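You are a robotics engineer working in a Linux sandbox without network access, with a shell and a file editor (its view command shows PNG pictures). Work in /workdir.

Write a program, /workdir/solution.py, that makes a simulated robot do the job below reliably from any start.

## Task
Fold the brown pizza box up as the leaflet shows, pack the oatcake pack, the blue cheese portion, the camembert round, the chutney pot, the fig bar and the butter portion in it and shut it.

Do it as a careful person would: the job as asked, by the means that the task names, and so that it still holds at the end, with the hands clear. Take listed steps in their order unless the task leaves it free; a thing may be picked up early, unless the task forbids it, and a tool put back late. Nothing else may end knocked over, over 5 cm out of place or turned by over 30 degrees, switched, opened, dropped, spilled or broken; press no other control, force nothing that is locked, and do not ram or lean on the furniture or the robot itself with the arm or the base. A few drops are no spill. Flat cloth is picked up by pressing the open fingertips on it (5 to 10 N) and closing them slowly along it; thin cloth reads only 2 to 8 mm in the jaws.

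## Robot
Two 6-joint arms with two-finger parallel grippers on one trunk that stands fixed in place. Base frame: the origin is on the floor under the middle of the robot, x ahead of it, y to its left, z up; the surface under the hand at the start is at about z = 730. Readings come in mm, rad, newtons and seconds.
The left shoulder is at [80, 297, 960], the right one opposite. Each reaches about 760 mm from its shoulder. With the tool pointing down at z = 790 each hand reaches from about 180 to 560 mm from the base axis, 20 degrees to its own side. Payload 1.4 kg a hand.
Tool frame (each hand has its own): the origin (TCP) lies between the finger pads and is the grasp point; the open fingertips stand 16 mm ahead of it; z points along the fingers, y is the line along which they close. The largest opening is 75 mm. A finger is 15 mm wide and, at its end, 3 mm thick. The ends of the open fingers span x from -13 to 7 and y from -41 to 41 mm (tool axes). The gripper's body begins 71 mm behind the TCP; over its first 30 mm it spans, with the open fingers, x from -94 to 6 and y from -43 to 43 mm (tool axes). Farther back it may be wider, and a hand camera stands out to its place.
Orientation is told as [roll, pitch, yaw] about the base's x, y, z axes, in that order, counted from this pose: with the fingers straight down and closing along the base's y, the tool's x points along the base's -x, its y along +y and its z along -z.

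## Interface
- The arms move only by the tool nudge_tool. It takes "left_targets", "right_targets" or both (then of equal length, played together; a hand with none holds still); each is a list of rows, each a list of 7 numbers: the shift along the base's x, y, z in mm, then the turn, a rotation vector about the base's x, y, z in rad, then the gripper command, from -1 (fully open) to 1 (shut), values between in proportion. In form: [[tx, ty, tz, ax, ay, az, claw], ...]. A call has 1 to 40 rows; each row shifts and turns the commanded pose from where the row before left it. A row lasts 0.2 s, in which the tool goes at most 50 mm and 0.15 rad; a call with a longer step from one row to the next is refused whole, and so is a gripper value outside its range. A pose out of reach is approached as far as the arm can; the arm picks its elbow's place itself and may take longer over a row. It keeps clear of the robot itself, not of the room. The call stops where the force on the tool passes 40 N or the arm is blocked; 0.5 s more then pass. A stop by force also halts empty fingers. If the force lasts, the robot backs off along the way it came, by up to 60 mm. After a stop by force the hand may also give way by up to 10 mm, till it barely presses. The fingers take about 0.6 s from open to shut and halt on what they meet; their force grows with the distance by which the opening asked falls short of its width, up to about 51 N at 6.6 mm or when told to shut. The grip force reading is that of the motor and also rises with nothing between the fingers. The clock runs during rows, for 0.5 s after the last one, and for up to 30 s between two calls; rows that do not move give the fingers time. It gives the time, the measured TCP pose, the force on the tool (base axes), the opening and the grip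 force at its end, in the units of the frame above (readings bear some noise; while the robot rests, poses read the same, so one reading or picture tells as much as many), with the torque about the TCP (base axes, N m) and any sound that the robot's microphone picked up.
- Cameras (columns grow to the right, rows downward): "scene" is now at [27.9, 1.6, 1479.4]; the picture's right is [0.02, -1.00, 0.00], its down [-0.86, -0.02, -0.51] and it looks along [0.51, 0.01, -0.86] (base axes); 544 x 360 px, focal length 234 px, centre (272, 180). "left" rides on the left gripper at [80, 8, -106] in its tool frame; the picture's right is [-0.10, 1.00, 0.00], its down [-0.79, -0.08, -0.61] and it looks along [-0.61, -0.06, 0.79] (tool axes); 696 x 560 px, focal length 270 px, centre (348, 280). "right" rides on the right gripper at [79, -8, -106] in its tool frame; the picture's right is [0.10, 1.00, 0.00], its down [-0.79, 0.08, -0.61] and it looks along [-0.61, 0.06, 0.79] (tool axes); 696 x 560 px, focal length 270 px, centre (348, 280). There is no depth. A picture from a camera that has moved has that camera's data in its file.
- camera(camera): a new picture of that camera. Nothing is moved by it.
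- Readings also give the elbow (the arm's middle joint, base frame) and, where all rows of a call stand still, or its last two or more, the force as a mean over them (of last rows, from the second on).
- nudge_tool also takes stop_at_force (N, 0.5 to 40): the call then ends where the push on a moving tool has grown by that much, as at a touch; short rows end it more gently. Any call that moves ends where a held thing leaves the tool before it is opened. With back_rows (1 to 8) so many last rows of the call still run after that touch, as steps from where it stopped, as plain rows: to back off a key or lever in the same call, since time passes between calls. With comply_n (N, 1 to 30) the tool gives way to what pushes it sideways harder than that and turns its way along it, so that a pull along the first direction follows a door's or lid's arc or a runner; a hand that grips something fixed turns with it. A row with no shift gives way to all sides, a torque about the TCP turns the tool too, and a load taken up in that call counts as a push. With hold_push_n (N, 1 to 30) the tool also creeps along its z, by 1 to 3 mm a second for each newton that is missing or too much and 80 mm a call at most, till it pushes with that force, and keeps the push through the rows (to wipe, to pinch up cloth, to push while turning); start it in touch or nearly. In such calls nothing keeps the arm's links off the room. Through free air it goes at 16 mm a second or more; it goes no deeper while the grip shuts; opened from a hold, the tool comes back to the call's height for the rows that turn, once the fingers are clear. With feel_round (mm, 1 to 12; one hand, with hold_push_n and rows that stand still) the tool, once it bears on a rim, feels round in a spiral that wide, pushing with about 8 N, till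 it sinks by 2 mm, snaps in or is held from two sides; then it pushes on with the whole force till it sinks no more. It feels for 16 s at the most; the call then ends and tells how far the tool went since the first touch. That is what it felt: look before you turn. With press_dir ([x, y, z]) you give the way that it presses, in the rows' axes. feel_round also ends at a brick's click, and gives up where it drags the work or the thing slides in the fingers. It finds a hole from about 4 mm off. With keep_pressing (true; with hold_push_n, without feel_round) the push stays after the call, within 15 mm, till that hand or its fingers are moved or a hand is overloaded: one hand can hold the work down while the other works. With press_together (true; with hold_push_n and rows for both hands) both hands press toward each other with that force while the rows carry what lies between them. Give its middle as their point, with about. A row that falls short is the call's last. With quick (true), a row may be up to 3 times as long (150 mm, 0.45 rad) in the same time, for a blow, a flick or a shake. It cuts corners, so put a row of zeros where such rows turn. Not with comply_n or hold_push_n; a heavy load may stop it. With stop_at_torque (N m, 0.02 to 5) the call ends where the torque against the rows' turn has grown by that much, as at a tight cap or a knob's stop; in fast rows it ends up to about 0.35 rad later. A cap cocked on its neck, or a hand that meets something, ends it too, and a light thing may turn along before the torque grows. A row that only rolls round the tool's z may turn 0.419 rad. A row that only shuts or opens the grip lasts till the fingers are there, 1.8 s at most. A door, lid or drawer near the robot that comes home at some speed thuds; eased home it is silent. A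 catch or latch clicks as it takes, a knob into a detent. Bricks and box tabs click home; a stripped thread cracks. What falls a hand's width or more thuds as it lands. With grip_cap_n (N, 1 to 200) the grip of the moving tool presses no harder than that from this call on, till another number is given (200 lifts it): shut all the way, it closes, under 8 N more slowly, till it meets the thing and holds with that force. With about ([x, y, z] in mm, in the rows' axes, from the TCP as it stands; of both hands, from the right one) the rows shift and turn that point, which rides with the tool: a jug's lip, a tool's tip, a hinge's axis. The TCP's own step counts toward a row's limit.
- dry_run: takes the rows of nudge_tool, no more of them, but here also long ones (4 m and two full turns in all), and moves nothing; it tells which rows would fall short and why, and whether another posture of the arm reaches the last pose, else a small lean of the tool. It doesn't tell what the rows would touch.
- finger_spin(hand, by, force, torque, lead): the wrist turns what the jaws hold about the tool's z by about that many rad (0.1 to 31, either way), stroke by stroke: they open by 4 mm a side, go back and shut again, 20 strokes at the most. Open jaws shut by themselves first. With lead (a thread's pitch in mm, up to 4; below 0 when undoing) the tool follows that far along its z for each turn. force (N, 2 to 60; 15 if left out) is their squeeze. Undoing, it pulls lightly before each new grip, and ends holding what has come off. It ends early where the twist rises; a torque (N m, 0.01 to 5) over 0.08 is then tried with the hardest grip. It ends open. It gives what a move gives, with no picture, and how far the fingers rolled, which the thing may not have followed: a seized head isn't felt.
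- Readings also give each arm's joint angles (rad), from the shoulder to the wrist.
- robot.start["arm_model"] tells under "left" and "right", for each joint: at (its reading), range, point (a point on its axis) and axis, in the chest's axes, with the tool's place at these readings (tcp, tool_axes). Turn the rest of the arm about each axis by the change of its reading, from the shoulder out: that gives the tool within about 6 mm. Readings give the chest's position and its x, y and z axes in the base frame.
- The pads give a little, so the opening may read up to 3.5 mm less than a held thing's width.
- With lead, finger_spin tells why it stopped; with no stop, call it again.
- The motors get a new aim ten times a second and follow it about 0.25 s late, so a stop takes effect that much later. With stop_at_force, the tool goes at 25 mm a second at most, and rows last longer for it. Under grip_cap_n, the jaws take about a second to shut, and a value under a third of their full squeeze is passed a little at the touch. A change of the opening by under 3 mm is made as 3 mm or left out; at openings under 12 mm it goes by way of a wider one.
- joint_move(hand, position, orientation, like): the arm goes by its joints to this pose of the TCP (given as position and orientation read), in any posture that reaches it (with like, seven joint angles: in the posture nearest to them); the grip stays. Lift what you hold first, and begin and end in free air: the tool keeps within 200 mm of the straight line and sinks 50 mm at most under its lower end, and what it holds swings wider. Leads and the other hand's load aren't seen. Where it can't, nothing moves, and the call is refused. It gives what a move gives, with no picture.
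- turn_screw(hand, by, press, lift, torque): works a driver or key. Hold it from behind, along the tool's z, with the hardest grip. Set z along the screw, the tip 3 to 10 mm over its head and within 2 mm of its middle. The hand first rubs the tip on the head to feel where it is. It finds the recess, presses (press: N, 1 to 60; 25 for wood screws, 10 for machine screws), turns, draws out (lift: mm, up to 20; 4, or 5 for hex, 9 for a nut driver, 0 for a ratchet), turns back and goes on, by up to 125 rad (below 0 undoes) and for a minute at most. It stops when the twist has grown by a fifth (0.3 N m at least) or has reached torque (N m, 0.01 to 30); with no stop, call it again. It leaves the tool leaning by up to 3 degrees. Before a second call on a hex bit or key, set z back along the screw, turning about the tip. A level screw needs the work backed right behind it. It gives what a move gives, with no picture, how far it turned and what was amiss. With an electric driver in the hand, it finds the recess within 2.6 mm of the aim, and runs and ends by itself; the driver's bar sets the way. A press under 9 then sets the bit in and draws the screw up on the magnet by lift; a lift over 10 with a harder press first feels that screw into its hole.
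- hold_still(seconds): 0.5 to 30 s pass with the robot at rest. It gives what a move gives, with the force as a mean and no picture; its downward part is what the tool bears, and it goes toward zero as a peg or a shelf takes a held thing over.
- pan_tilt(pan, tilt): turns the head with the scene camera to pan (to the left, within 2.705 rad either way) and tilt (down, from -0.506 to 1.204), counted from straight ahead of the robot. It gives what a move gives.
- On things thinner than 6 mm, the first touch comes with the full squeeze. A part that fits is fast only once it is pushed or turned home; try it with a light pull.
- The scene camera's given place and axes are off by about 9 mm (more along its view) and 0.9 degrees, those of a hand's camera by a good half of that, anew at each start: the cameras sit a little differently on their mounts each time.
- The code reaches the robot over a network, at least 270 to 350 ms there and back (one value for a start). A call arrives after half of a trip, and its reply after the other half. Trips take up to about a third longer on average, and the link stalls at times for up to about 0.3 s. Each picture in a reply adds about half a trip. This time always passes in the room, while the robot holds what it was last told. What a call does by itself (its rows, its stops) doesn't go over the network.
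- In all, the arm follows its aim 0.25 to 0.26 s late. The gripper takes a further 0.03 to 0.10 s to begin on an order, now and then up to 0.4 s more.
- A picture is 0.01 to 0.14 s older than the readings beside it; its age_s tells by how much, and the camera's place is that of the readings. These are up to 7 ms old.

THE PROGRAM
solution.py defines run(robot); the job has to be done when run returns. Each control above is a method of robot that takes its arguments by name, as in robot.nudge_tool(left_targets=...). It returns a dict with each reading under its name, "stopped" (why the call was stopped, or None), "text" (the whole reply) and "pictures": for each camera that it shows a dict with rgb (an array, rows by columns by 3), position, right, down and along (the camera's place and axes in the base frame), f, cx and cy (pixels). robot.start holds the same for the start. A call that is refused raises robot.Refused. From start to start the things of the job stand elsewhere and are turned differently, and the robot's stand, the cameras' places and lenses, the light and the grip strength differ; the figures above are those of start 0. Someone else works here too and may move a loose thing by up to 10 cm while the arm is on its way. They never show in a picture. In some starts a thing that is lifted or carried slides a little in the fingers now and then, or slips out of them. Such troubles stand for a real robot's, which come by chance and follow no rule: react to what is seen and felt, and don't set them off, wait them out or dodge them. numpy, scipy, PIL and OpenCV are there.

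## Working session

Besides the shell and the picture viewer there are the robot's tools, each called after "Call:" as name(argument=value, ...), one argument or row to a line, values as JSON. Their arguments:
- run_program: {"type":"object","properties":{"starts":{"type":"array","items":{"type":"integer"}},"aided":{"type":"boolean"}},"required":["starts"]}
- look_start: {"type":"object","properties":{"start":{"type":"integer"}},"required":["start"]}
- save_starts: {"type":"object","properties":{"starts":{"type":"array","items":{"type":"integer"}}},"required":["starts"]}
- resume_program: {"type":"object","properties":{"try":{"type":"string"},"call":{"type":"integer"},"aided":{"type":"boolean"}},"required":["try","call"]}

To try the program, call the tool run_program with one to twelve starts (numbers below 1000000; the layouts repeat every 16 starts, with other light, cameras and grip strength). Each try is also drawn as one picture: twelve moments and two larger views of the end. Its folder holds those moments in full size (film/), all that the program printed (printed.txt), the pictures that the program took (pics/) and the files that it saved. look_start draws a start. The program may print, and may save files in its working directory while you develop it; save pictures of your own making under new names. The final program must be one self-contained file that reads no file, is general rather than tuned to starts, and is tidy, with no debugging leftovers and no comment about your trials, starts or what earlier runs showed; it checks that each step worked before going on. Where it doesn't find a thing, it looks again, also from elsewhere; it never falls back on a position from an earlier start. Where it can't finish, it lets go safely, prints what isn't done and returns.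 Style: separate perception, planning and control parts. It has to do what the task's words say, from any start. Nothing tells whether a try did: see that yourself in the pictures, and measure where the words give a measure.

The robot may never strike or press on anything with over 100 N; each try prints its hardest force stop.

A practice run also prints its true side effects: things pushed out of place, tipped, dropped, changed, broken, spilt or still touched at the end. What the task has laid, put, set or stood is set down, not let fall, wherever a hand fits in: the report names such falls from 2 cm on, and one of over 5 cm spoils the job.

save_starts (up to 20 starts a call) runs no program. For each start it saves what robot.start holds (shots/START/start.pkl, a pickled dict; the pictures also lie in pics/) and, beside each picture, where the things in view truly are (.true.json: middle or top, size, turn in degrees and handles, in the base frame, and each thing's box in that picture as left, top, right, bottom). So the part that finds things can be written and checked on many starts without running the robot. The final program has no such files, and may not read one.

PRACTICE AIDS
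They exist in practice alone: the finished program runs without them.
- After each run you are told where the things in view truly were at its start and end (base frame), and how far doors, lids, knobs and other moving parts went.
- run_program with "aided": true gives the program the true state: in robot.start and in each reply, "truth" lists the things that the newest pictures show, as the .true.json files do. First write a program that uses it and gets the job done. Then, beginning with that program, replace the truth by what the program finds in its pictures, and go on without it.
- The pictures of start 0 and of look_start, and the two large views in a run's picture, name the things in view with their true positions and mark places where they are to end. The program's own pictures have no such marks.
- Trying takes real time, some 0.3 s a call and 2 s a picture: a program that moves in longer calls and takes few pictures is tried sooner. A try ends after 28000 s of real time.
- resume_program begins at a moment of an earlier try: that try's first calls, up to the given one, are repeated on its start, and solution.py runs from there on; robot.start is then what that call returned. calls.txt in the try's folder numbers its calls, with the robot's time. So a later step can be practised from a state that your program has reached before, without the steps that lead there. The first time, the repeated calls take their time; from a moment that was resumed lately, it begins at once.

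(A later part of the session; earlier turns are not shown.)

Call:
run_program(
  starts=[3,6,1,12,11,15],
  aided=true,
)

```text
start 3: the program ran to its end; ended at 503 s after 177 calls; force stops 0; side effects: graze inner is still touched; picture: runs/052_start3/film.png
truly, at the start (base frame, mm): brown pizza box middle [419.0, -136.0, 731.0], turned -179.0 degrees; oatcake pack middle [337.0, 185.0, 743.0], turned -85.0 degrees; brown pizza box inside top [419.0, -138.0, 733.0], turned -179.0 degrees; blue cheese portion middle [343.0, 109.0, 742.0], turned -85.0 degrees; camembert round middle [422.0, 192.0, 743.0], turned -85.0 degrees; chutney pot middle [428.0, 117.0, 743.0], turned -85.0 degrees; fig bar middle [506.0, 200.0, 742.0], turned -85.0 degrees; butter portion middle [513.0, 124.0, 742.0], turned -85.0 degrees; brown pizza box right front ear middle [297.0, -14.0, 731.0], turned to -0.0 degrees (shut 90.0, open 0.0); brown pizza box right side middle [300.0, -139.0, 731.0], turned to 0.0 degrees (shut 90.0, open 0.0); brown pizza box front wall middle [415.0, -12.0, 731.0], turned to -0.0 degrees (shut 90.0, open 0.0); brown pizza box wall top middle [415.0, 15.0, 731.0], turned to -0.0 degrees (shut 90.0, open 0.0); brown pizza box inner wall middle [414.0, 43.0, 731.0], turned to 0.0 degrees (shut 90.0, open 0.0); brown pizza box right back ear middle [303.0, -262.0, 731.0], turned to 0.0 degrees (shut 90.0, open 0.0); steel tray middle [425.0, 154.0, 736.0], turned -85.0 degrees; brown pizza box left front ear middle [534.0, -8.0, 731.0], turned to -0.0 degrees (shut 90.0, open 0.0)
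truly, at the end (base frame, mm): brown pizza box middle [298.0, 240.0, 820.0], turned -180.0 degrees; oatcake pack middle [337.0, 187.0, 743.0], turned -85.0 degrees; brown pizza box inside top [298.0, 238.0, 821.0], turned -180.0 degrees; blue cheese portion middle [343.0, 111.0, 742.0], turned -85.0 degrees; camembert round middle [422.0, 193.0, 743.0], turned -85.0 degrees; chutney pot middle [428.0, 118.0, 743.0], turned -85.0 degrees; fig bar middle [506.0, 200.0, 742.0], turned -85.0 degrees; butter portion middle [512.0, 125.0, 742.0], turned -85.0 degrees; brown pizza box inner wall middle [299.0, 375.0, 912.0], turned to 38.1 degrees (shut 90.0, open 0.0); brown pizza box wall top middle [299.0, 373.0, 885.0], turned to 10.0 degrees (shut 90.0, open 0.0); brown pizza box front wall middle [298.0, 353.0, 866.0], turned to 24.9 degrees (shut 90.0, open 0.0); brown pizza box left front ear middle [366.0, 330.0, 874.0], turned to 78.3 degrees (shut 90.0, open 0.0); brown pizza box right front ear middle [224.0, 326.0, 882.0], turned to 81.3 degrees (shut 90.0, open 0.0); brown pizza box left side middle [395.0, 233.0, 842.0], turned to 85.3 degrees (shut 90.0, open 0.0); brown pizza box right side middle [197.0, 233.0, 845.0], turned to 71.3 degrees (shut 90.0, open 0.0); brown pizza box left back ear middle [368.0, 136.0, 815.0], turned to 77.9 degrees (shut 90.0, open 0.0)
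truly, parts that move: brown pizza box right front ear turns from 90 (shut) to 0 (open) degrees: -0 at the start, -6.6 to 91.5 on the way, 81.3 at the end; brown pizza box right side turns from 90 (shut) to 0 (open) degrees: 0 at the start, 0 to 138.9 on the way, 71.3 at the end; brown pizza box front wall turns from 90 (shut) to 0 (open) degrees: -0 at the start, -2.3 to 90.4 on the way, 24.9 at the end; brown pizza box wall top turns from 90 (shut) to 0 (open) degrees: -0 at the start, -0.2 to 30 on the way, 10 at the end; brown pizza box inner wall turns from 90 (shut) to 0 (open) degrees: 0 at the start, 0 to 128.1 on the way, 38.1 at the end; brown pizza box right back ear turns from 90 (shut) to 0 (open) degrees: 0 at the start, -6.7 to 91 on the way, 14.8 at the end; brown pizza box left front ear turns from 90 (shut) to 0 (open) degrees: -0 at the start, -27 to 91.6 on the way, 78.3 at the end; brown pizza box back wall turns from 90 (shut) to 0 (open) degrees: -0 at the start, -0.2 to 9 on the way, 8.9 at the end
Not done: roll the front wall; fold the flap; fold the near wing; fold the far wing; raise the back wall; pack the foods; shut the lid

start 6: the program ran to its end; ended at 496 s after 166 calls; force stops 0; side effects: none; picture: runs/052_start6/film.png
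truly, at the start (base frame, mm): brown pizza box middle [533.0, -262.0, 731.0], turned 170.0 degrees; oatcake pack middle [445.0, 153.0, 743.0], turned -100.0 degrees; brown pizza box inside top [533.0, -264.0, 733.0], turned 170.0 degrees; blue cheese portion middle [432.0, 78.0, 742.0], turned -100.0 degrees; camembert round middle [529.0, 138.0, 743.0], turned -100.0 degrees; chutney pot middle [516.0, 63.0, 743.0], turned -100.0 degrees; fig bar middle [613.0, 123.0, 742.0], turned -100.0 degrees; butter portion middle [599.0, 49.0, 742.0], turned -100.0 degrees; brown pizza box right front ear middle [439.0, -118.0, 731.0], turned to -0.0 degrees (shut 90.0, open 0.0); steel tray middle [522.0, 101.0, 736.0], turned -100.0 degrees; brown pizza box right side middle [416.0, -241.0, 731.0], turned to 0.0 degrees (shut 90.0, open 0.0); brown pizza box right back ear middle [394.0, -362.0, 731.0], turned to 0.0 degrees (shut 90.0, open 0.0); brown pizza box front wall middle [555.0, -141.0, 731.0], turned to -0.0 degrees (shut 90.0, open 0.0); brown pizza box wall top middle [560.0, -113.0, 731.0], turned to -0.0 degrees (shut 90.0, open 0.0); brown pizza box inner wall middle [565.0, -86.0, 731.0], turned to 0.0 degrees (shut 90.0, open 0.0); brown pizza box back wall middle [511.0, -384.0, 731.0], turned to -0.0 degrees (shut 90.0, open 0.0)
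truly, at the end (base frame, mm): brown pizza box middle [454.0, -152.0, 731.0], turned -179.0 degrees; oatcake pack middle [445.0, 153.0, 743.0], turned -100.0 degrees; brown pizza box inside top [454.0, -154.0, 733.0], turned -179.0 degrees; blue cheese portion middle [432.0, 78.0, 742.0], turned -100.0 degrees; camembert round middle [529.0, 138.0, 743.0], turned -100.0 degrees; chutney pot middle [516.0, 63.0, 743.0], turned -100.0 degrees; fig bar middle [613.0, 123.0, 742.0], turned -100.0 degrees; butter portion middle [599.0, 49.0, 742.0], turned -100.0 degrees; brown pizza box right lid wing middle [350.0, -399.0, 732.0], turned to 0.0 degrees (shut 90.0, open 0.0); brown pizza box lid flap middle [461.0, -508.0, 732.0], turned to 0.0 degrees (shut 90.0, open 0.0); brown pizza box lid middle [459.0, -394.0, 731.0], turned to -0.0 degrees (shut 90.0, open 0.0); brown pizza box right back ear middle [386.0, -253.0, 759.0], turned to 80.9 degrees (shut 90.0, open 0.0); brown pizza box left lid wing middle [567.0, -396.0, 732.0], turned to 0.1 degrees (shut 90.0, open 0.0); brown pizza box back wall middle [457.0, -276.0, 731.0], turned to -0.0 degrees (shut 90.0, open 0.0); steel tray middle [522.0, 101.0, 736.0], turned -100.0 degrees; brown pizza box left back ear middle [525.0, -251.0, 758.0], turned to 80.0 degrees (shut 90.0, open 0.0)
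truly, parts that move: brown pizza box right front ear turns from 90 (shut) to 0 (open) degrees: -0 at the start, -8.5 to 92.1 on the way, 82.2 at the end; brown pizza box right side turns from 90 (shut) to 0 (open) degrees: 0 at the start, 0 to 140.1 on the way, 83.6 at the end; brown pizza box right back ear turns from 90 (shut) to 0 (open) degrees: 0 at the start, -8.8 to 90.5 on the way, 80.9 at the end; brown pizza box front wall turns from 90 (shut) to 0 (open) degrees: -0 at the start, -1.1 to 90.6 on the way, 50.9 at the end; brown pizza box wall top turns from 90 (shut) to 0 (open) degrees: -0 at the start, -0.3 to 58.4 on the way, 19.1 at the end; brown pizza box inner wall turns from 90 (shut) to 0 (open) degrees: 0 at the start, 0 to 122.6 on the way, 31.1 at the end; brown pizza box back wall turns from 90 (shut) to 0 (open) degrees: -0 at the start, -0.1 to 0.3 on the way, -0 at the end; brown pizza box right lid wing turns from 90 (shut) to 0 (open) degrees: 0 at the start, 0 to 0 on the way, 0 at the end
Not done: roll the front wall; fold the flap; fold the near wing; fold the far wing; raise the back wall; pack the foods; shut the lid

start 1: the program ran to its end; ended at 517 s after 179 calls; force stops 0; side effects: none; picture: runs/052_start1/film.png
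truly, at the start (base frame, mm): brown pizza box middle [403.0, -279.0, 731.0], turned 154.0 degrees; oatcake pack middle [350.0, 71.0, 743.0], turned -87.0 degrees; brown pizza box inside top [402.0, -281.0, 733.0], turned 154.0 degrees; blue cheese portion middle [355.0, -5.0, 742.0], turned -87.0 degrees; camembert round middle [435.0, 76.0, 743.0], turned -87.0 degrees; chutney pot middle [440.0, 0.0, 743.0], turned -87.0 degrees; fig bar middle [520.0, 81.0, 742.0], turned -87.0 degrees; butter portion middle [525.0, 5.0, 742.0], turned -87.0 degrees; brown pizza box right side middle [296.0, -228.0, 731.0], turned to 0.0 degrees (shut 90.0, open 0.0); brown pizza box right front ear middle [351.0, -115.0, 731.0], turned to -0.0 degrees (shut 90.0, open 0.0); brown pizza box right back ear middle [243.0, -339.0, 731.0], turned to 0.0 degrees (shut 90.0, open 0.0); brown pizza box front wall middle [457.0, -168.0, 731.0], turned to -0.0 degrees (shut 90.0, open 0.0); brown pizza box back wall middle [349.0, -391.0, 731.0], turned to -0.0 degrees (shut 90.0, open 0.0); brown pizza box wall top middle [469.0, -143.0, 731.0], turned to -0.0 degrees (shut 90.0, open 0.0); brown pizza box inner wall middle [481.0, -118.0, 731.0], turned to 0.0 degrees (shut 90.0, open 0.0); brown pizza box left side middle [510.0, -331.0, 731.0], turned to 0.0 degrees (shut 90.0, open 0.0)
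truly, at the end (base frame, mm): brown pizza box middle [358.0, -174.0, 741.0], turned -166.0 degrees; oatcake pack middle [350.0, 72.0, 743.0], turned -87.0 degrees; brown pizza box inside top [359.0, -176.0, 743.0], turned -166.0 degrees; blue cheese portion middle [354.0, -4.0, 742.0], turned -87.0 degrees; camembert round middle [435.0, 77.0, 743.0], turned -87.0 degrees; chutney pot middle [439.0, 1.0, 743.0], turned -87.0 degrees; fig bar middle [519.0, 82.0, 742.0], turned -87.0 degrees; butter portion middle [524.0, 6.0, 742.0], turned -88.0 degrees; brown pizza box right lid wing middle [314.0, -439.0, 732.0], turned to 1.4 degrees (shut 90.0, open 0.0); brown pizza box lid flap middle [447.0, -519.0, 732.0], turned to 0.5 degrees (shut 90.0, open 0.0); brown pizza box lid middle [419.0, -409.0, 732.0], turned to -1.3 degrees (shut 90.0, open 0.0); brown pizza box right back ear middle [316.0, -292.0, 759.0], turned to 78.1 degrees (shut 90.0, open 0.0); brown pizza box back wall middle [389.0, -294.0, 732.0], turned to 6.7 degrees (shut 90.0, open 0.0); brown pizza box left lid wing middle [525.0, -385.0, 732.0], turned to 0.3 degrees (shut 90.0, open 0.0); brown pizza box left back ear middle [450.0, -257.0, 757.0], turned to 79.2 degrees (shut 90.0, open 0.0); brown pizza box right side middle [265.0, -201.0, 766.0], turned to 82.8 degrees (shut 90.0, open 0.0)
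truly, parts that move: brown pizza box right side turns from 90 (shut) to 0 (open) degrees: 0 at the start, 0 to 145.7 on the way, 82.8 at the end; brown pizza box right front ear turns from 90 (shut) to 0 (open) degrees: -0 at the start, -22.5 to 88.3 on the way, 79.1 at the end; brown pizza box right back ear turns from 90 (shut) to 0 (open) degrees: 0 at the start, -23 to 86.5 on the way, 78.1 at the end; brown pizza box front wall turns from 90 (shut) to 0 (open) degrees: -0 at the start, -10.3 to 0.3 on the way, -4 at the end; brown pizza box back wall turns from 90 (shut) to 0 (open) degrees: -0 at the start, -0 to 21 on the way, 6.7 at the end; brown pizza box wall top turns from 90 (shut) to 0 (open) degrees: -0 at the start, -4.1 to 0.8 on the way, 0.8 at the end; brown pizza box inner wall turns from 90 (shut) to 0 (open) degrees: 0 at the start, -3.8 to 0.6 on the way, 0.6 at the end; brown pizza box left side turns from 90 (shut) to 0 (open) degrees: 0 at the start, 0 to 147.7 on the way, 87.3 at the end
Not done: turn the ears in; lift the front strip; roll the front wall; fold the flap; fold the near wing; fold the far wing; raise the back wall; pack the foods; shut the lid

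start 12: the program ran to its end; ended at 535 s after 186 calls; force stops 1, the hardest at 40 N; side effects: none; picture: runs/052_start12/film.png
truly, at the start (base frame, mm): brown pizza box middle [507.0, -186.0, 731.0], turned -168.0 degrees; oatcake pack middle [484.0, 324.0, 743.0], turned -174.0 degrees; brown pizza box inside top [508.0, -188.0, 733.0], turned -168.0 degrees; blue cheese portion middle [409.0, 317.0, 742.0], turned -174.0 degrees; camembert round middle [493.0, 240.0, 743.0], turned -174.0 degrees; chutney pot middle [417.0, 232.0, 743.0], turned -174.0 degrees; fig bar middle [501.0, 155.0, 742.0], turned -174.0 degrees; butter portion middle [425.0, 148.0, 742.0], turned -174.0 degrees; brown pizza box right front ear middle [366.0, -88.0, 731.0], turned to -0.0 degrees (shut 90.0, open 0.0); steel tray middle [455.0, 236.0, 736.0], turned -174.0 degrees; brown pizza box right side middle [391.0, -211.0, 731.0], turned to 0.0 degrees (shut 90.0, open 0.0); brown pizza box wall top middle [476.0, -38.0, 731.0], turned to -0.0 degrees (shut 90.0, open 0.0); brown pizza box front wall middle [482.0, -65.0, 731.0], turned to -0.0 degrees (shut 90.0, open 0.0); brown pizza box inner wall middle [471.0, -11.0, 731.0], turned to 0.0 degrees (shut 90.0, open 0.0); brown pizza box right back ear middle [417.0, -331.0, 731.0], turned to 0.0 degrees (shut 90.0, open 0.0); brown pizza box left front ear middle [598.0, -39.0, 731.0], turned to -0.0 degrees (shut 90.0, open 0.0)
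truly, at the end (base frame, mm): brown pizza box middle [415.0, -144.0, 732.0], turned -178.0 degrees; oatcake pack middle [484.0, 324.0, 743.0], turned -174.0 degrees; brown pizza box inside top [415.0, -146.0, 733.0], turned -178.0 degrees; blue cheese portion middle [409.0, 317.0, 742.0], turned -174.0 degrees; camembert round middle [493.0, 240.0, 743.0], turned -174.0 degrees; chutney pot middle [417.0, 232.0, 743.0], turned -174.0 degrees; fig bar middle [501.0, 155.0, 742.0], turned -174.0 degrees; butter portion middle [425.0, 148.0, 742.0], turned -174.0 degrees; brown pizza box lid flap middle [427.0, -500.0, 732.0], turned to 0.1 degrees (shut 90.0, open 0.0); brown pizza box right lid wing middle [314.0, -393.0, 732.0], turned to 0.1 degrees (shut 90.0, open 0.0); steel tray middle [455.0, 236.0, 736.0], turned -174.0 degrees; brown pizza box lid middle [423.0, -386.0, 731.0], turned to 0.0 degrees (shut 90.0, open 0.0); brown pizza box right back ear middle [347.0, -247.0, 760.0], turned to 80.3 degrees (shut 90.0, open 0.0); brown pizza box left lid wing middle [532.0, -386.0, 732.0], turned to 0.3 degrees (shut 90.0, open 0.0); brown pizza box back wall middle [419.0, -268.0, 732.0], turned to -0.0 degrees (shut 90.0, open 0.0); brown pizza box inner wall middle [410.0, 33.0, 742.0], turned to 21.0 degrees (shut 90.0, open 0.0)
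truly, parts that move: brown pizza box right front ear turns from 90 (shut) to 0 (open) degrees: -0 at the start, -3.3 to 91.3 on the way, 80.4 at the end; brown pizza box right side turns from 90 (shut) to 0 (open) degrees: 0 at the start, 0 to 136.8 on the way, 80.2 at the end; brown pizza box wall top turns from 90 (shut) to 0 (open) degrees: -0 at the start, -0.2 to 17.4 on the way, 3.4 at the end; brown pizza box front wall turns from 90 (shut) to 0 (open) degrees: -0 at the start, -1.8 to 0.6 on the way, 0 at the end; brown pizza box inner wall turns from 90 (shut) to 0 (open) degrees: 0 at the start, 0 to 50.9 on the way, 21 at the end; brown pizza box right back ear turns from 90 (shut) to 0 (open) degrees: 0 at the start, -3.4 to 90.3 on the way, 80.3 at the end; brown pizza box left front ear turns from 90 (shut) to 0 (open) degrees: -0 at the start, -26.8 to 91.6 on the way, 80.9 at the end; brown pizza box back wall turns from 90 (shut) to 0 (open) degrees: -0 at the start, -0.2 to 0.3 on the way, -0 at the end
Not done: roll the front wall; fold the flap; fold the near wing; fold the far wing; raise the back wall; pack the foods; shut the lid

start 11: the program ran to its end; ended at 414 s after 149 calls; force stops 0; side effects: none; picture: runs/052_start11/film.png
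truly, at the start (base frame, mm): brown pizza box middle [405.0, -173.0, 731.0], turned 145.0 degrees; oatcake pack middle [357.0, 205.0, 743.0], turned -93.0 degrees; brown pizza box inside top [404.0, -175.0, 733.0], turned 145.0 degrees; blue cheese portion middle [353.0, 129.0, 742.0], turned -93.0 degrees; camembert round middle [442.0, 201.0, 743.0], turned -93.0 degrees; chutney pot middle [438.0, 125.0, 743.0], turned -93.0 degrees; fig bar middle [527.0, 196.0, 742.0], turned -93.0 degrees; butter portion middle [523.0, 120.0, 742.0], turned -93.0 degrees; brown pizza box right side middle [308.0, -106.0, 731.0], turned to 0.0 degrees (shut 90.0, open 0.0); brown pizza box right front ear middle [379.0, -3.0, 731.0], turned to 0.0 degrees (shut 90.0, open 0.0); steel tray middle [440.0, 163.0, 736.0], turned -93.0 degrees; brown pizza box front wall middle [476.0, -72.0, 731.0], turned to -0.0 degrees (shut 90.0, open 0.0); brown pizza box right back ear middle [238.0, -207.0, 731.0], turned to 0.0 degrees (shut 90.0, open 0.0); brown pizza box wall top middle [492.0, -49.0, 731.0], turned to -0.0 degrees (shut 90.0, open 0.0); brown pizza box inner wall middle [507.0, -26.0, 731.0], turned to -0.0 degrees (shut 90.0, open 0.0); brown pizza box back wall middle [335.0, -275.0, 731.0], turned to -0.0 degrees (shut 90.0, open 0.0)
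truly, at the end (base frame, mm): brown pizza box middle [410.0, -133.0, 731.0], turned -180.0 degrees; oatcake pack middle [357.0, 205.0, 743.0], turned -93.0 degrees; brown pizza box inside top [410.0, -135.0, 733.0], turned -180.0 degrees; blue cheese portion middle [353.0, 129.0, 742.0], turned -93.0 degrees; camembert round middle [442.0, 201.0, 743.0], turned -93.0 degrees; chutney pot middle [438.0, 125.0, 743.0], turned -93.0 degrees; fig bar middle [527.0, 196.0, 742.0], turned -93.0 degrees; butter portion middle [523.0, 120.0, 742.0], turned -93.0 degrees; brown pizza box lid flap middle [411.0, -489.0, 732.0], turned to 0.0 degrees (shut 90.0, open 0.0); brown pizza box right lid wing middle [302.0, -379.0, 732.0], turned to 0.1 degrees (shut 90.0, open 0.0); brown pizza box lid middle [410.0, -375.0, 731.0], turned to 0.0 degrees (shut 90.0, open 0.0); steel tray middle [440.0, 163.0, 736.0], turned -93.0 degrees; brown pizza box left lid wing middle [519.0, -378.0, 732.0], turned to 0.1 degrees (shut 90.0, open 0.0); brown pizza box right back ear middle [340.0, -233.0, 759.0], turned to 80.7 degrees (shut 90.0, open 0.0); brown pizza box back wall middle [410.0, -257.0, 731.0], turned to -0.0 degrees (shut 90.0, open 0.0); red napkin middle [665.0, 298.0, 747.0], its own corners [[644.0, 402.0, 731.0], [571.0, 286.0, 735.0], [656.0, 154.0, 756.0], [767.0, 354.0, 731.0]], 35% lying open
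truly, parts that move: brown pizza box right side turns from 90 (shut) to 0 (open) degrees: 0 at the start, 0 to 138.4 on the way, 82.5 at the end; brown pizza box right front ear turns from 90 (shut) to 0 (open) degrees: 0 at the start, -5.7 to 91.2 on the way, 81.3 at the end; brown pizza box front wall turns from 90 (shut) to 0 (open) degrees: -0 at the start, -1.1 to 90.5 on the way, 50.4 at the end; brown pizza box right back ear turns from 90 (shut) to 0 (open) degrees: 0 at the start, -5.9 to 90.9 on the way, 80.7 at the end; brown pizza box wall top turns from 90 (shut) to 0 (open) degrees: -0 at the start, -0.4 to 35.4 on the way, 14.9 at the end; brown pizza box inner wall turns from 90 (shut) to 0 (open) degrees: -0 at the start, -0 to 125 on the way, 69.3 at the end; brown pizza box back wall turns from 90 (shut) to 0 (open) degrees: -0 at the start, -0.7 to 0.5 on the way, -0 at the end; brown pizza box left back ear turns from 90 (shut) to 0 (open) degrees: 0 at the start, -27.8 to 90.4 on the way, 78.4 at the end
Not done: roll the front wall; fold the flap; fold the near wing; fold the far wing; raise the back wall; pack the foods; shut the lid

start 15: the program ran to its end; ended at 485 s after 178 calls; force stops 0; side effects: graze front is still touched; graze inner is still touched; picture: runs/052_start15/film.png
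truly, at the start (base frame, mm): brown pizza box middle [531.0, -108.0, 731.0], turned 157.0 degrees; oatcake pack middle [465.0, 258.0, 743.0], turned -100.0 degrees; brown pizza box inside top [530.0, -110.0, 733.0], turned 157.0 degrees; blue cheese portion middle [452.0, 183.0, 742.0], turned -100.0 degrees; camembert round middle [549.0, 243.0, 743.0], turned -100.0 degrees; chutney pot middle [536.0, 168.0, 743.0], turned -100.0 degrees; fig bar middle [632.0, 229.0, 742.0], turned -100.0 degrees; butter portion middle [620.0, 154.0, 742.0], turned -100.0 degrees; steel tray middle [542.0, 206.0, 736.0], turned -100.0 degrees; brown pizza box right front ear middle [472.0, 54.0, 731.0], turned to -0.0 degrees (shut 90.0, open 0.0); brown pizza box right back ear middle [373.0, -174.0, 731.0], turned to 0.0 degrees (shut 90.0, open 0.0); brown pizza box right side middle [422.0, -61.0, 731.0], turned to 0.0 degrees (shut 90.0, open 0.0); brown pizza box right lid wing middle [333.0, -290.0, 731.0], turned to 0.0 degrees (shut 90.0, open 0.0); brown pizza box inner wall middle [602.0, 56.0, 731.0], turned to 0.0 degrees (shut 90.0, open 0.0); brown pizza box wall top middle [591.0, 31.0, 731.0], turned to -0.0 degrees (shut 90.0, open 0.0); brown pizza box front wall middle [580.0, 6.0, 731.0], turned to -0.0 degrees (shut 90.0, open 0.0)
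truly, at the end (base frame, mm): brown pizza box middle [310.0, 296.0, 894.0], turned 180.0 degrees; oatcake pack middle [465.0, 258.0, 743.0], turned -100.0 degrees; brown pizza box inside top [310.0, 294.0, 895.0], turned 180.0 degrees; blue cheese portion middle [452.0, 183.0, 742.0], turned -100.0 degrees; camembert round middle [549.0, 243.0, 743.0], turned -100.0 degrees; chutney pot middle [536.0, 168.0, 743.0], turned -100.0 degrees; fig bar middle [632.0, 229.0, 742.0], turned -100.0 degrees; butter portion middle [620.0, 154.0, 742.0], turned -100.0 degrees; brown pizza box inner wall middle [315.0, 371.0, 955.0], turned to 108.9 degrees (shut 90.0, open 0.0); brown pizza box front wall middle [314.0, 393.0, 939.0], turned to 79.5 degrees (shut 90.0, open 0.0); brown pizza box wall top middle [316.0, 391.0, 966.0], turned to 17.6 degrees (shut 90.0, open 0.0); brown pizza box right front ear middle [249.0, 386.0, 942.0], turned to 88.9 degrees (shut 90.0, open 0.0); brown pizza box left front ear middle [379.0, 385.0, 933.0], turned to 88.9 degrees (shut 90.0, open 0.0); brown pizza box right side middle [218.0, 292.0, 925.0], turned to 89.5 degrees (shut 90.0, open 0.0); brown pizza box left side middle [406.0, 291.0, 911.0], turned to 89.5 degrees (shut 90.0, open 0.0); brown pizza box right back ear middle [243.0, 194.0, 902.0], turned to 81.4 degrees (shut 90.0, open 0.0)
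truly, parts that move: brown pizza box right front ear turns from 90 (shut) to 0 (open) degrees: -0 at the start, -6.5 to 90.9 on the way, 88.9 at the end; brown pizza box right back ear turns from 90 (shut) to 0 (open) degrees: 0 at the start, -6.7 to 91.4 on the way, 81.4 at the end; brown pizza box right side turns from 90 (shut) to 0 (open) degrees: 0 at the start, 0 to 138.9 on the way, 89.5 at the end; brown pizza box right lid wing turns from 90 (shut) to 0 (open) degrees: 0 at the start, 0 to 0 on the way, -0 at the end; brown pizza box inner wall turns from 90 (shut) to 0 (open) degrees: 0 at the start, 0 to 124.9 on the way, 108.9 at the end; brown pizza box wall top turns from 90 (shut) to 0 (open) degrees: -0 at the start, -0.2 to 41.9 on the way, 17.6 at the end; brown pizza box front wall turns from 90 (shut) to 0 (open) degrees: -0 at the start, -1.1 to 90.5 on the way, 79.5 at the end; brown pizza box lid turns from 90 (shut) to 0 (open) degrees: -0 at the start, -0 to -0 on the way, 0 at the end
Not done: roll the front wall; fold the flap; fold the near wing; fold the far wing; raise the back wall; pack the foods; shut the lid
```

```bash
cd /workdir && cut -c1-150 runs/052_start11/log.txt | head -215
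```

```text
# find the things n=0 t=0 cpu=0
 > search
  1 2s L(298 370 198) e(-2 0 -2) r(-0 0 0) f(-0 -0 2) w75 g0 R(378 -272 254) e(-2 -2 -1) r(-0 0 -0) f(0 0 2) w75 g0 |  [405 -173 -35]
  EXTRA 2 taken 
  2 look0 r ok 0.88/151 (404 -171 -35) err(-1 2 -0)  |  [405 -173 -35]
  3 8s R(-20 -149 113) e(-0 1 -2) r(-0 0 -0) f(-0 0 0) w75 g0 |  [405 -173 -35]
  EXTRA 4 taken 
  4 look1 r ok 0.93/98 (405 -171 -36) err(0 2 -1)  |  [405 -173 -35]
  5 13s L(-205 219 214) e(-1 -4 -1) r(-0 0 -0) f(0 0 1) w75 g0 R(-32 -90 95) e(-2 0 -0) r(0 0 0) f(0 0 1) w75 g0 |  [405 -173 -35]
  EXTRA 6 taken 
  6 look2 r ok 0.92/157 (401 -171 -35) err(-4 2 0)  |  [405 -173 -35]
  EXTRA 7 taken 
  7 look3 l ok 0.93/131 (400 -174 -34) err(-5 -1 1)  |  [405 -173 -35]
    oatcake 0.87 at(349 203 -2) err(-8 -2 1)
    blue ch 0.73 at(345 128 -4) err(-8 -1 -1)
    camembe 0.68 at(434 199 0) err(-8 -2 0)
    chutney 0.00 at() err()
    fig bar 0.30 at(500 183 88) err(-27 -13 -89)
    butter  0.79 at(514 120 -3) err(-9 0 0)
  8 17s L(-197 231 198) e(-0 -3 -2) r(-0 0 -1) f(-0 -0 -0) w75 g0 |  [405 -173 -35]
  EXTRA 9 taken 
    chutney 0.00 at() err()
    fig bar 0.32 at(512 195 -0) err(-15 -1 3)
  10 20s L(-202 328 200) e(-2 0 0) r(-0 0 0) f(-0 0 0) w75 g0 |  [405 -173 -35]
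  EXTRA 11 taken 
    chutney 0.58 at(431 124 0) err(-7 -1 0)
    fig bar 0.77 at(519 195 -3) err(-8 -1 -0)
 site 236 596 67
# fold the near side up n=11 t=20 cpu=5
  12 25s L(-392 392 200) e(-1 0 0) r(0 0 0) f(-0 0 -0) w75 g0 R(-6 -1 77) e(-2 -1 -1) r(-0 0 0) f(-0 0 0) w75 g0 |  [405 -173 -35]
  EXTRA 13 taken 
  13 look6 r ok 0.85/75 (401 -174 -35) err(-4 -1 0)  |  [405 -173 -35]
 = near side 0 (true 0) over 0
 > lift near side
  14 29s R(-79 -1 23) e(-3 -1 0) r(-0 0 0) f(1 -0 -2) w75 g0 |  [405 -173 -35]
  15 30s R(-77 -0 23) e(-1 -0 -0) r(0 -0 0) f(1 -0 -1) w75 g0 |  [405 -173 -35]
  16 33s R(-80 -0 1) e(-4 -0 -2) r(0 2 -0) f(1 1 -15) w74 g0 |  [405 -173 -35]
  17 34s R(-82 -0 1) e(-6 -0 -2) r(-0 1 -0) f(6 0 -19) w66 g6 |  [403 -171 -35]
  18 39s R(-83 -1 2) e(-7 -1 -1) r(-1 1 -0) f(3 0 -18) w58 g10 | NS=35 [402 -171 -34]
  19 42s R(-79 1 74) e(-3 1 -1) r(0 1 0) f(0 -0 2) w75 g0 | NS=12 [403 -172 -35]
# fold the near side up n=19 t=42 cpu=5
  20 44s R(-2 -3 79) e(2 -3 1) r(-0 -0 -0) f(-0 0 0) w75 g0 |  [403 -172 -35]
  EXTRA 21 taken 
  21 look7 r ok 0.79/66 (398 -174 -34) err(-5 -2 1)  |  [403 -172 -35]
 = near side 13 (true 12) over 0
 > roll_up near side 13
  22 47s R(-88 -1 22) e(-2 -1 -1) r(-0 -0 0) f(1 -0 -2) w75 g0 |  [403 -172 -35]
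  23 49s R(-85 -1 22) e(1 -1 -1) r(-0 -0 -0) f(0 -0 -1) w75 g0 |  [403 -172 -35]
  24 51s R(-88 -1 1) e(-2 -1 -2) r(0 1 -0) f(1 0 -18) w75 g0 |  [403 -172 -35]
  25 53s R(-90 -1 1) e(-1 -1 -2) r(-0 1 -0) f(3 0 -19) w58 g0 |  [401 -170 -35]
  26 56s R(-95 -0 2) e(-6 -0 -1) r(-0 0 0) f(-0 0 -16) w46 g12 | NS=35 [402 -171 -35]
  27 60s R(-95 -2 8) e(-6 -2 5) r(-1 1 -0) f(0 1 -13) w40 g9 | NS=69 [402 -171 -35]
  28 63s R(-92 1 73) e(-3 1 -3) r(0 1 1) f(0 0 3) w68 g0 | NS=33 [404 -172 -35]
# fold the near side up n=28 t=63 cpu=6
  29 65s R(0 -3 79) e(4 -3 1) r(-0 -0 -1) f(-0 0 0) w75 g0 |  [404 -172 -35]
  EXTRA 30 taken 
  30 look8 r ok 0.82/72 (400 -174 -35) err(-4 -2 0)  |  [404 -172 -35]
 = near side 35 (true 33) over 0
 > bend_over near side 35 56 (360 -220 0) (405 -220 0)
  31 68s R(-122 -0 49) e(-4 -0 -1) r(-0 0 0) f(1 -0 -3) w58 g0 |  [404 -172 -35]
  32 70s R(-118 0 48) e(0 0 -2) r(0 0 -1) f(0 -0 -0) w58 g0 |  [404 -172 -35]
  33 74s R(-102 0 26) e(-3 0 2) r(0 2 -0) f(-1 0 -5) w2 g51 | NS=77 [404 -166 -35 t1]
  34 79s R(-74 0 17) e(3 0 1) r(0 -1 -1) f(-4 -0 -6) w2 g51 | NS=138 [367 -215 -1]
  35 90s R(-75 -0 17) e(1 -0 1) r(0 -0 -1) f(-4 -0 -6) w2 g51 | NFE=-6 NBE=-6 [365 -215 -1]
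  36 97s R(-91 2 75) e(4 2 -1) r(1 -1 -0) f(-1 0 4) w40 g0 | NS=82 NFE=-1 NBE=-1 [405 -214 0]
# fold the near side up n=36 t=97 cpu=6
  37 99s R(-6 -0 76) e(-2 -0 -2) r(-0 0 -0) f(-0 -0 0) w75 g0 |  [405 -214 0]
  EXTRA 38 taken 
  38 look9 r ok 0.85/77 (400 -217 -0) err(-5 -3 -0)  |  [405 -214 0]
 = near side 79 (true 82) over 49
# fold the far side up n=38 t=99 cpu=6
  39 101s R(1 0 77) e(-3 0 -1) r(0 0 0) f(-0 0 1) w75 g0 |  [405 -214 0]
  EXTRA 40 taken 
  40 look10 r ok 0.88/77 (400 -216 -0) err(-5 -2 -0) NS-4 |  [405 -214 0]
 = far side 0 (true 0) over 0
 > lift far side
  41 105s R(77 0 23) e(1 0 0) r(0 -0 -0) f(-0 -0 -2) w75 g0 |  [405 -214 0]
  42 108s R(79 1 3) e(3 1 -0) r(0 -1 0) f(-3 -0 -21) w74 g0 |  [405 -214 0]
  43 110s R(83 2 2) e(7 2 -1) r(0 -1 0) f(-5 0 -18) w60 g6 |  [405 -214 0]
  STOP 44 stopped in row 14 (right hand): the arm was blocked (hand on something outside); the commanded pose is now the measured one
  44 115s R(93 3 9) e(17 3 6) r(1 -3 1) f(-6 1 -15) w52 g0 | FS=24 [400 -215 0]
  INTERRUPTED lift stopped in row 14 (right hand): the arm was blocked (hand on ['lift:1281', 'play:887']
 > free_hands
 > withdraw right
  45 118s R(84 -4 72) e(-9 -6 -5) r(-1 1 -0) f(-1 1 3) w74 g0 | FS=12 [397 -215 0]
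 > regain right
  46 118s |  [397 -215 0]
# fold the far side up n=46 t=118 cpu=6
  47 121s R(2 -0 77) e(-2 -0 -1) r(0 0 -0) f(-0 0 1) w74 g0 |  [397 -215 0]
  EXTRA 48 taken 
  48 look11 r ok 0.85/71 (392 -216 0) err(-5 -1 0)  |  [397 -215 0]
 = far side 14 (true 12) over 0
 > roll_up far side 14
  49 125s R(86 -2 23) e(-0 -2 0) r(-0 -0 -0) f(-0 0 -2) w74 g0 |  [397 -215 0]
  50 128s R(88 0 2) e(2 0 -1) r(0 -1 0) f(-1 -0 -20) w74 g0 |  [397 -215 0]
  51 129s R(91 2 2) e(2 2 -1) r(1 -1 0) f(-2 0 -18) w57 g0 |  [399 -215 0]
  52 132s R(95 3 4) e(6 3 1) r(1 -1 0) f(-1 -0 -15) w46 g13 | FS=35 [395 -216 1]
  53 135s R(91 2 4) e(2 2 1) r(1 -1 0) f(-1 -0 -12) w44 g14 | FS=66 [394 -216 1]
  54 139s R(101 2 77) e(12 2 2) r(0 -3 -0) f(-2 -0 0) w68 g0 | FS=31 [391 -216 1]
# fold the far side up n=54 t=139 cpu=7
  55 141s R(2 0 76) e(-2 0 -2) r(0 0 -0) f(-0 0 1) w75 g0 |  [391 -216 1]
  EXTRA 56 taken 
  56 look12 r ok 0.77/52 (387 -217 1) err(-4 -1 0)  |  [391 -216 1]
 = far side 33 (true 31) over 0
 > bend_over far side 33 58  (405 -220 0)
  57 145s R(119 0 48) e(0 0 1) r(0 -0 -0) f(-0 -0 -1) w63 g0 |  [391 -216 1]
  58 149s R(103 3 24) e(6 3 0) r(0 -1 -0) f(1 0 -5) w2 g51 | FS=83 [398 -217 1]
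  59 153s R(74 -1 17) e(-1 -1 3) r(0 -1 -0) f(1 -0 -4) w4 g51 | FS=142 FFE=-7 FBE=-7 [390 -219 1]
  60 164s R(72 -1 14) e(-3 -1 1) r(0 -1 -0) f(2 -0 -5) w2 g51 | FS=148 FFE=-28 FBE=-28 [390 -219 1]
  61 170s R(95 -1 72) e(0 -1 -4) r(0 -0 0) f(-1 0 3) w40 g0 | FS=87 FFE=-13 FBE=-13 [411 -220 0]
# fold the far side up n=61 t=170 cpu=7
  62 172s R(3 -0 75) e(-1 -0 -3) r(-0 0 0) f(0 0 2) w75 g0 |  [411 -220 0]
  EXTRA 63 taken 
  63 look13 r ok 0.89/73 (407 -222 0) err(-4 -2 0)  |  [411 -220 0]
 = far side 84 (true 87) over 59
# turn the ears in n=63 t=172 cpu=7
  64 174s R(-1 -62 89) e(-1 -2 -3) r(-0 0 -0) f(-0 0 1) w75 g0 |  [411 -220 0]
  EXTRA 65 taken 
  65 look14 r ok 0.71/53 (407 -222 -0) err(-4 -2 -0) FFE+13 FBE+13 |  [411 -220 0]
 > pin (70 185) -100
  66 181s L(65 179 5) e(-5 -6 2) r(-1 1 -1) f(0 1 -15) w49 g0 R(-2 -71 88) e(-2 -1 -4) r(-0 1 0) f(0 -0 0) w75 g0 |  [411 -221 0]
  EXTRA 67 taken 
  67 look15 r ok 0.74/56 (407 -222 -0) err(-4 -1 -0) FFE+13 FBE+13 |  [411 -221 0]
 > turn_ear near side near front ear
  68 189s R(-99 138 22) e(-0 0 -1) r(-0 -0 -0) f(0 -0 -1) w2 g22 | NS=78 [411 -221 0]
  69 198s R(-56 94 30) e(1 -2 -1) r(-0 -1 -1) f(-1 -0 2) w2 g22 | NFE=91 [411 -221 0]
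  70 199s R(-56 94 30) e(1 -1 -1) r(-0 -0 -0) f(-1 -0 2) w2 g22 |  [411 -221 0]
  71 201s R(-51 97 78) e(6 1 2) r(0 -2 0) f(-1 -0 3) w28 g0 | NFE=81 [411 -221 0]
  EXTRA 72 taken 
  72 look16 r ok 0.79/90 (405 -223 0) err(-6 -2 0) FFE+13 FBE+13 |  [411 -221 0]
 > turn_ear near side near back ear
  73 210s R(-99 -138 21) e(-1 -0 -2) r(0 0 -0) f(1 1 -2) w2 g22 |  [411 -221 0]
  74 219s R(-57 -96 30) e(0 -1 -1) r(-0 -0 1) f(-1 0 2) w2 g21 | NBE=91 [411 -221 0]
  75 220s R(-57 -96 30) e(0 -1 -1) r(0 -0 0) f(-0 0 1) w2 g21 |  [411 -221 0]
  76 222s R(-50 -96 79) e(8 -1 3) r(0 -2 -1) f(-1 0 3) w28 g0 | NBE=81 [411 -221 0]
 > pin (-20 185) -90
  77 229s L(-23 181 5) e(-3 -4 2) r(-0 1 -1) f(1 0 -15) w49 g0 R(-1 -70 91) e(-1 -0 -1) r(-0 0 0) f(-0 0 1) w75 g0 |  [412 -221 0]
  EXTRA 78 taken 
  78 look17 r ok 0.56/12 (406 -223 0) err(-6 -2 0) FFE+13 FBE+13 |  [412 -221 0]
 > turn_ear far side far back ear
  79 236s R(96 -139 22) e(-0 -2 -2) r(-0 -0 0) f(-0 0 1) w2 g22 | FS=85 FBE=-1 [412 -221 0]
  80 245s R(56 -96 28) e(1 -1 -0) r(-1 -0 -1) f(-0 -0 0) w2 g20 | FBE=90 [412 -221 0]
  81 246s R(56 -97 28) e(1 -1 -0) r(-1 -0 0) f(-0 0 0) w2 g20 |  [412 -221 0]
  82 249s R(55 -96 73) e(0 -1 -3) r(-1 0 0) f(0 0 2) w28 g0 | FBE=79 [412 -221 0]
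  EXTRA 83 taken 
  83 look18 r ok 0.69/47 (406 -222 0) err(-6 -1 0) FFE+13 |  [412 -221 0]
 > turn_ear far side far front ear
  84 258s R(99 142 27) e(3 5 4) r(1 -0 -1) f(-0 0 -4) w2 g22 | FFE=-1 [412 -221 0]
  EXTRA 85 the left forearm leant on something, up to 11 N 
  85 267s R(50 92 32) e(-4 -4 4) r(-0 1 1) f(0 1 -1) w2 g19 | FFE=92 [412 -221 0]
  86 268s R(50 93 32) e(-4 -2 4) r(-0 1 -0) f(0 0 -1) w2 g20 |  [412 -221 0]
  87 271s R(54 95 71) e(-0 -1 -5) r(-0 0 -0) f(0 0 3) w28 g0 | FFE=81 [412 -221 0]
# turn the ears in n=87 t=271 cpu=9
  88 275s L(-2 328 127) e(-2 -2 -3) r(-0 1 0) f(-0 2 0) w0 g39 R(1 -59 89) e(1 1 -3) r(-0 0 0) f(0 -1 -0) w75 g0 |  [412 -221 0]
  EXTRA 89 taken 
  89 look19 r ok 0.68/36 (408 -225 -0) err(-4 -4 -0)  |  [412 -221 0]
  90 282s R(0 -31 88) e(0 -1 -4) r(-0 0 -0) f(0 -0 1) w75 g0 |  [412 -221 0]
  EXTRA 91 taken 
  91 look20 r ok 0.90/72 (407 -224 -0) err(-5 -3 -0)  |  [412 -221 0]
# lift the front strip n=91 t=282 cpu=9
  92 286s R(-28 60 78) e(-3 -1 0) r(-0 0 0) f(-0 0 1) w75 g0 |  [412 -221 0]
  EXTRA 93 taken 
  93 look21 r ok 0.75/81 (406 -223 0) err(-6 -2 0)  |  [412 -221 0]
 = inner 0 (true 0) over 0
 > lift inner 14 36
  94 290s R(-26 139 24) e(-1 2 1) r(0 -0 0) f(0 -1 -2) w75 g0 |  [412 -221 0]
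  95 291s R(-25 138 22) e(0 1 -1) r(0 -0 0) f(-0 -1 -2) w75 g0 |  [412 -221 0]
  96 294s R(-24 141 0) e(1 4 -3) r(1 0 -0) f(0 -3 -20) w75 g0 |  [412 -221 0]
  97 296s R(-22 142 1) e(3 5 -2) r(1 -1 -0) f(0 -6 -18) w64 g4 |  [412 -220 0]
  98 300s R(-22 144 2) e(3 7 -1) r(-1 -2 -0) f(0 -6 -13) w52 g5 | rim=23 inner=19 [413 -223 0]
  99 303s R(-19 146 75) e(6 9 0) r(2 -1 1) f(-1 -1 0) w75 g0 | rim=5 inner=4 [413 -236 1]
# lift the front strip n=99 t=303 cpu=10
  100 305s R(-25 58 73) e(0 -3 -5) r(-1 0 -0) f(0 0 2) w75 g0 |  [413 -236 1]
  EXTRA 101 taken 
  101 look22 r ok 0.74/78 (407 -236 1) err(-6 -0 0) FFE+4 |  [413 -236 1]
 = inner 5 (true 4) over 0
 > roll_up inner 9 46 7
  102 309s R(-26 147 22) e(-1 2 -1) r(0 -0 0) f(0 -1 -2) w75 g0 |  [413 -236 1]
  103 310s R(-25 145 22) e(0 0 -1) r(0 -0 -0) f(-0 -1 -1) w75 g0 |  [413 -236 1]
  104 313s R(-25 147 -0) e(0 2 -3) r(1 -0 -0) f(-0 -1 -19) w74 g0 |  [413 -236 1]
  105 314s R(-24 147 0) e(1 -0 -3) r(0 -1 0) f(-0 -2 -17) w56 g0 |  [413 -235 1]
  106 317s R(-24 148 1) e(1 0 -2) r(-1 -1 -0) f(0 -0 -14) w51 g9 | rim=17 inner=14 [413 -235 1]
  107 320s R(-24 152 3) e(1 4 -0) r(1 -1 0) f(-0 -1 -12) w43 g13 | inner=44 FFE=73 [413 -236 1]
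  108 323s R(-19 155 77) e(6 8 2) r(2 -1 1) f(-1 -1 -0) w68 g0 | rim=4 inner=17 FFE=65 [414 -238 1]
# lift the front strip n=108 t=323 cpu=10
  109 325s R(-24 58 74) e(1 -4 -4) r(-1 0 -0) f(0 0 1) w75 g0 |  [414 -238 1]
  EXTRA 110 taken 
  110 look23 r ok 0.70/66 (408 -239 1) err(-6 -1 0) FFE+19 |  [414 -238 1]
 = inner 15 (true 17) over 0
# roll the front wall n=110 t=325 cpu=10
  111 330s R(-31 -22 80) e(-1 -2 -2) r(-1 0 0) f(0 0 1) w75 g0 |  [414 -238 1]
  EXTRA 112 taken 
  112 look24 r ok 0.84/67 (408 -240 1) err(-6 -2 0) FFE+19 |  [414 -238 1]
 > grip_near_side -45 22
  113 335s R(-96 -45 23) e(-2 -0 -0) r(0 0 0) f(0 0 -1) w2 g51 | NS=91 [412 -238 0]
  114 337s L(-10 222 68) e(-5 -3 -4) r(-0 1 -0) f(1 0 -1) w0 g39 R(-96 -45 23) e(-2 0 -0) r(-0 0 0) f(-1 -0 -14) w2 g52 |  [402 -159 0]
  EXTRA 115 taken 
  115 look25 r ok 0.74/29 (396 -163 1) err(-6 -4 1) NS-13 FFE+19 |  [402 -159 0]
  EXTRA 116 taken 
  116 look26 l ok 0.71/77 (396 -161 -0) err(-6 -2 -0) NS-13 FFE+19 |  [402 -159 0]
 > sweep
  117 342s L(-6 189 3) e(-1 2 -3) r(1 1 1) f(1 -2 -1) w0 g40 | rim=8 inner=20 [402 -159 0]
 > sweep
  118 346s L(-7 143 69) e(-2 4 -11) r(2 1 1) f(-1 -1 2) w0 g40 | front=42 rim=17 inner=33 NFE=87 FFE=75 [402 -160 0]
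  119 347s R(-93 -49 22) e(-3 1 -0) r(0 0 0) f(0 -1 5) w2 g51 |  [402 -160 0]
  120 350s L(-6 142 71) e(-1 3 -9) r(1 1 0) f(-0 -1 1) w0 g39 R(-91 -52 22) e(-2 -2 -0) r(-0 1 -0) f(-1 1 -17) w2 g51 | front=44 rim=14 inner=28 [407 
  EXTRA 121 taken 
  121 look27 r ok 0.64/18 (401 -135 0) err(-6 -3 0) NS-13 NFE-7 FFE+8 |  [407 -132 0]
 > sweep
  122 352s L(-8 100 84) e(-3 -3 -2) r(-1 1 -0) f(0 -1 -2) w0 g39 | front=78 NFE=89 FFE=86 [407 -132 0]
 > sweep
  123 357s L(-6 71 46) e(-1 -7 20) r(-2 1 1) f(1 2 -13) w34 g2 | front=89 rim=21 inner=97 FFE=89 [407 -132 0]
 > seat_tabs 6
  124 361s L(-7 92 39) e(-2 -4 33) r(-1 1 0) f(2 -3 -14) w17 g50 | rim=30 inner=119 [407 -132 0]
  STOP 125 stopped in row 18 (left hand): the held thing left the tool; the commanded pose is now the measured one
```

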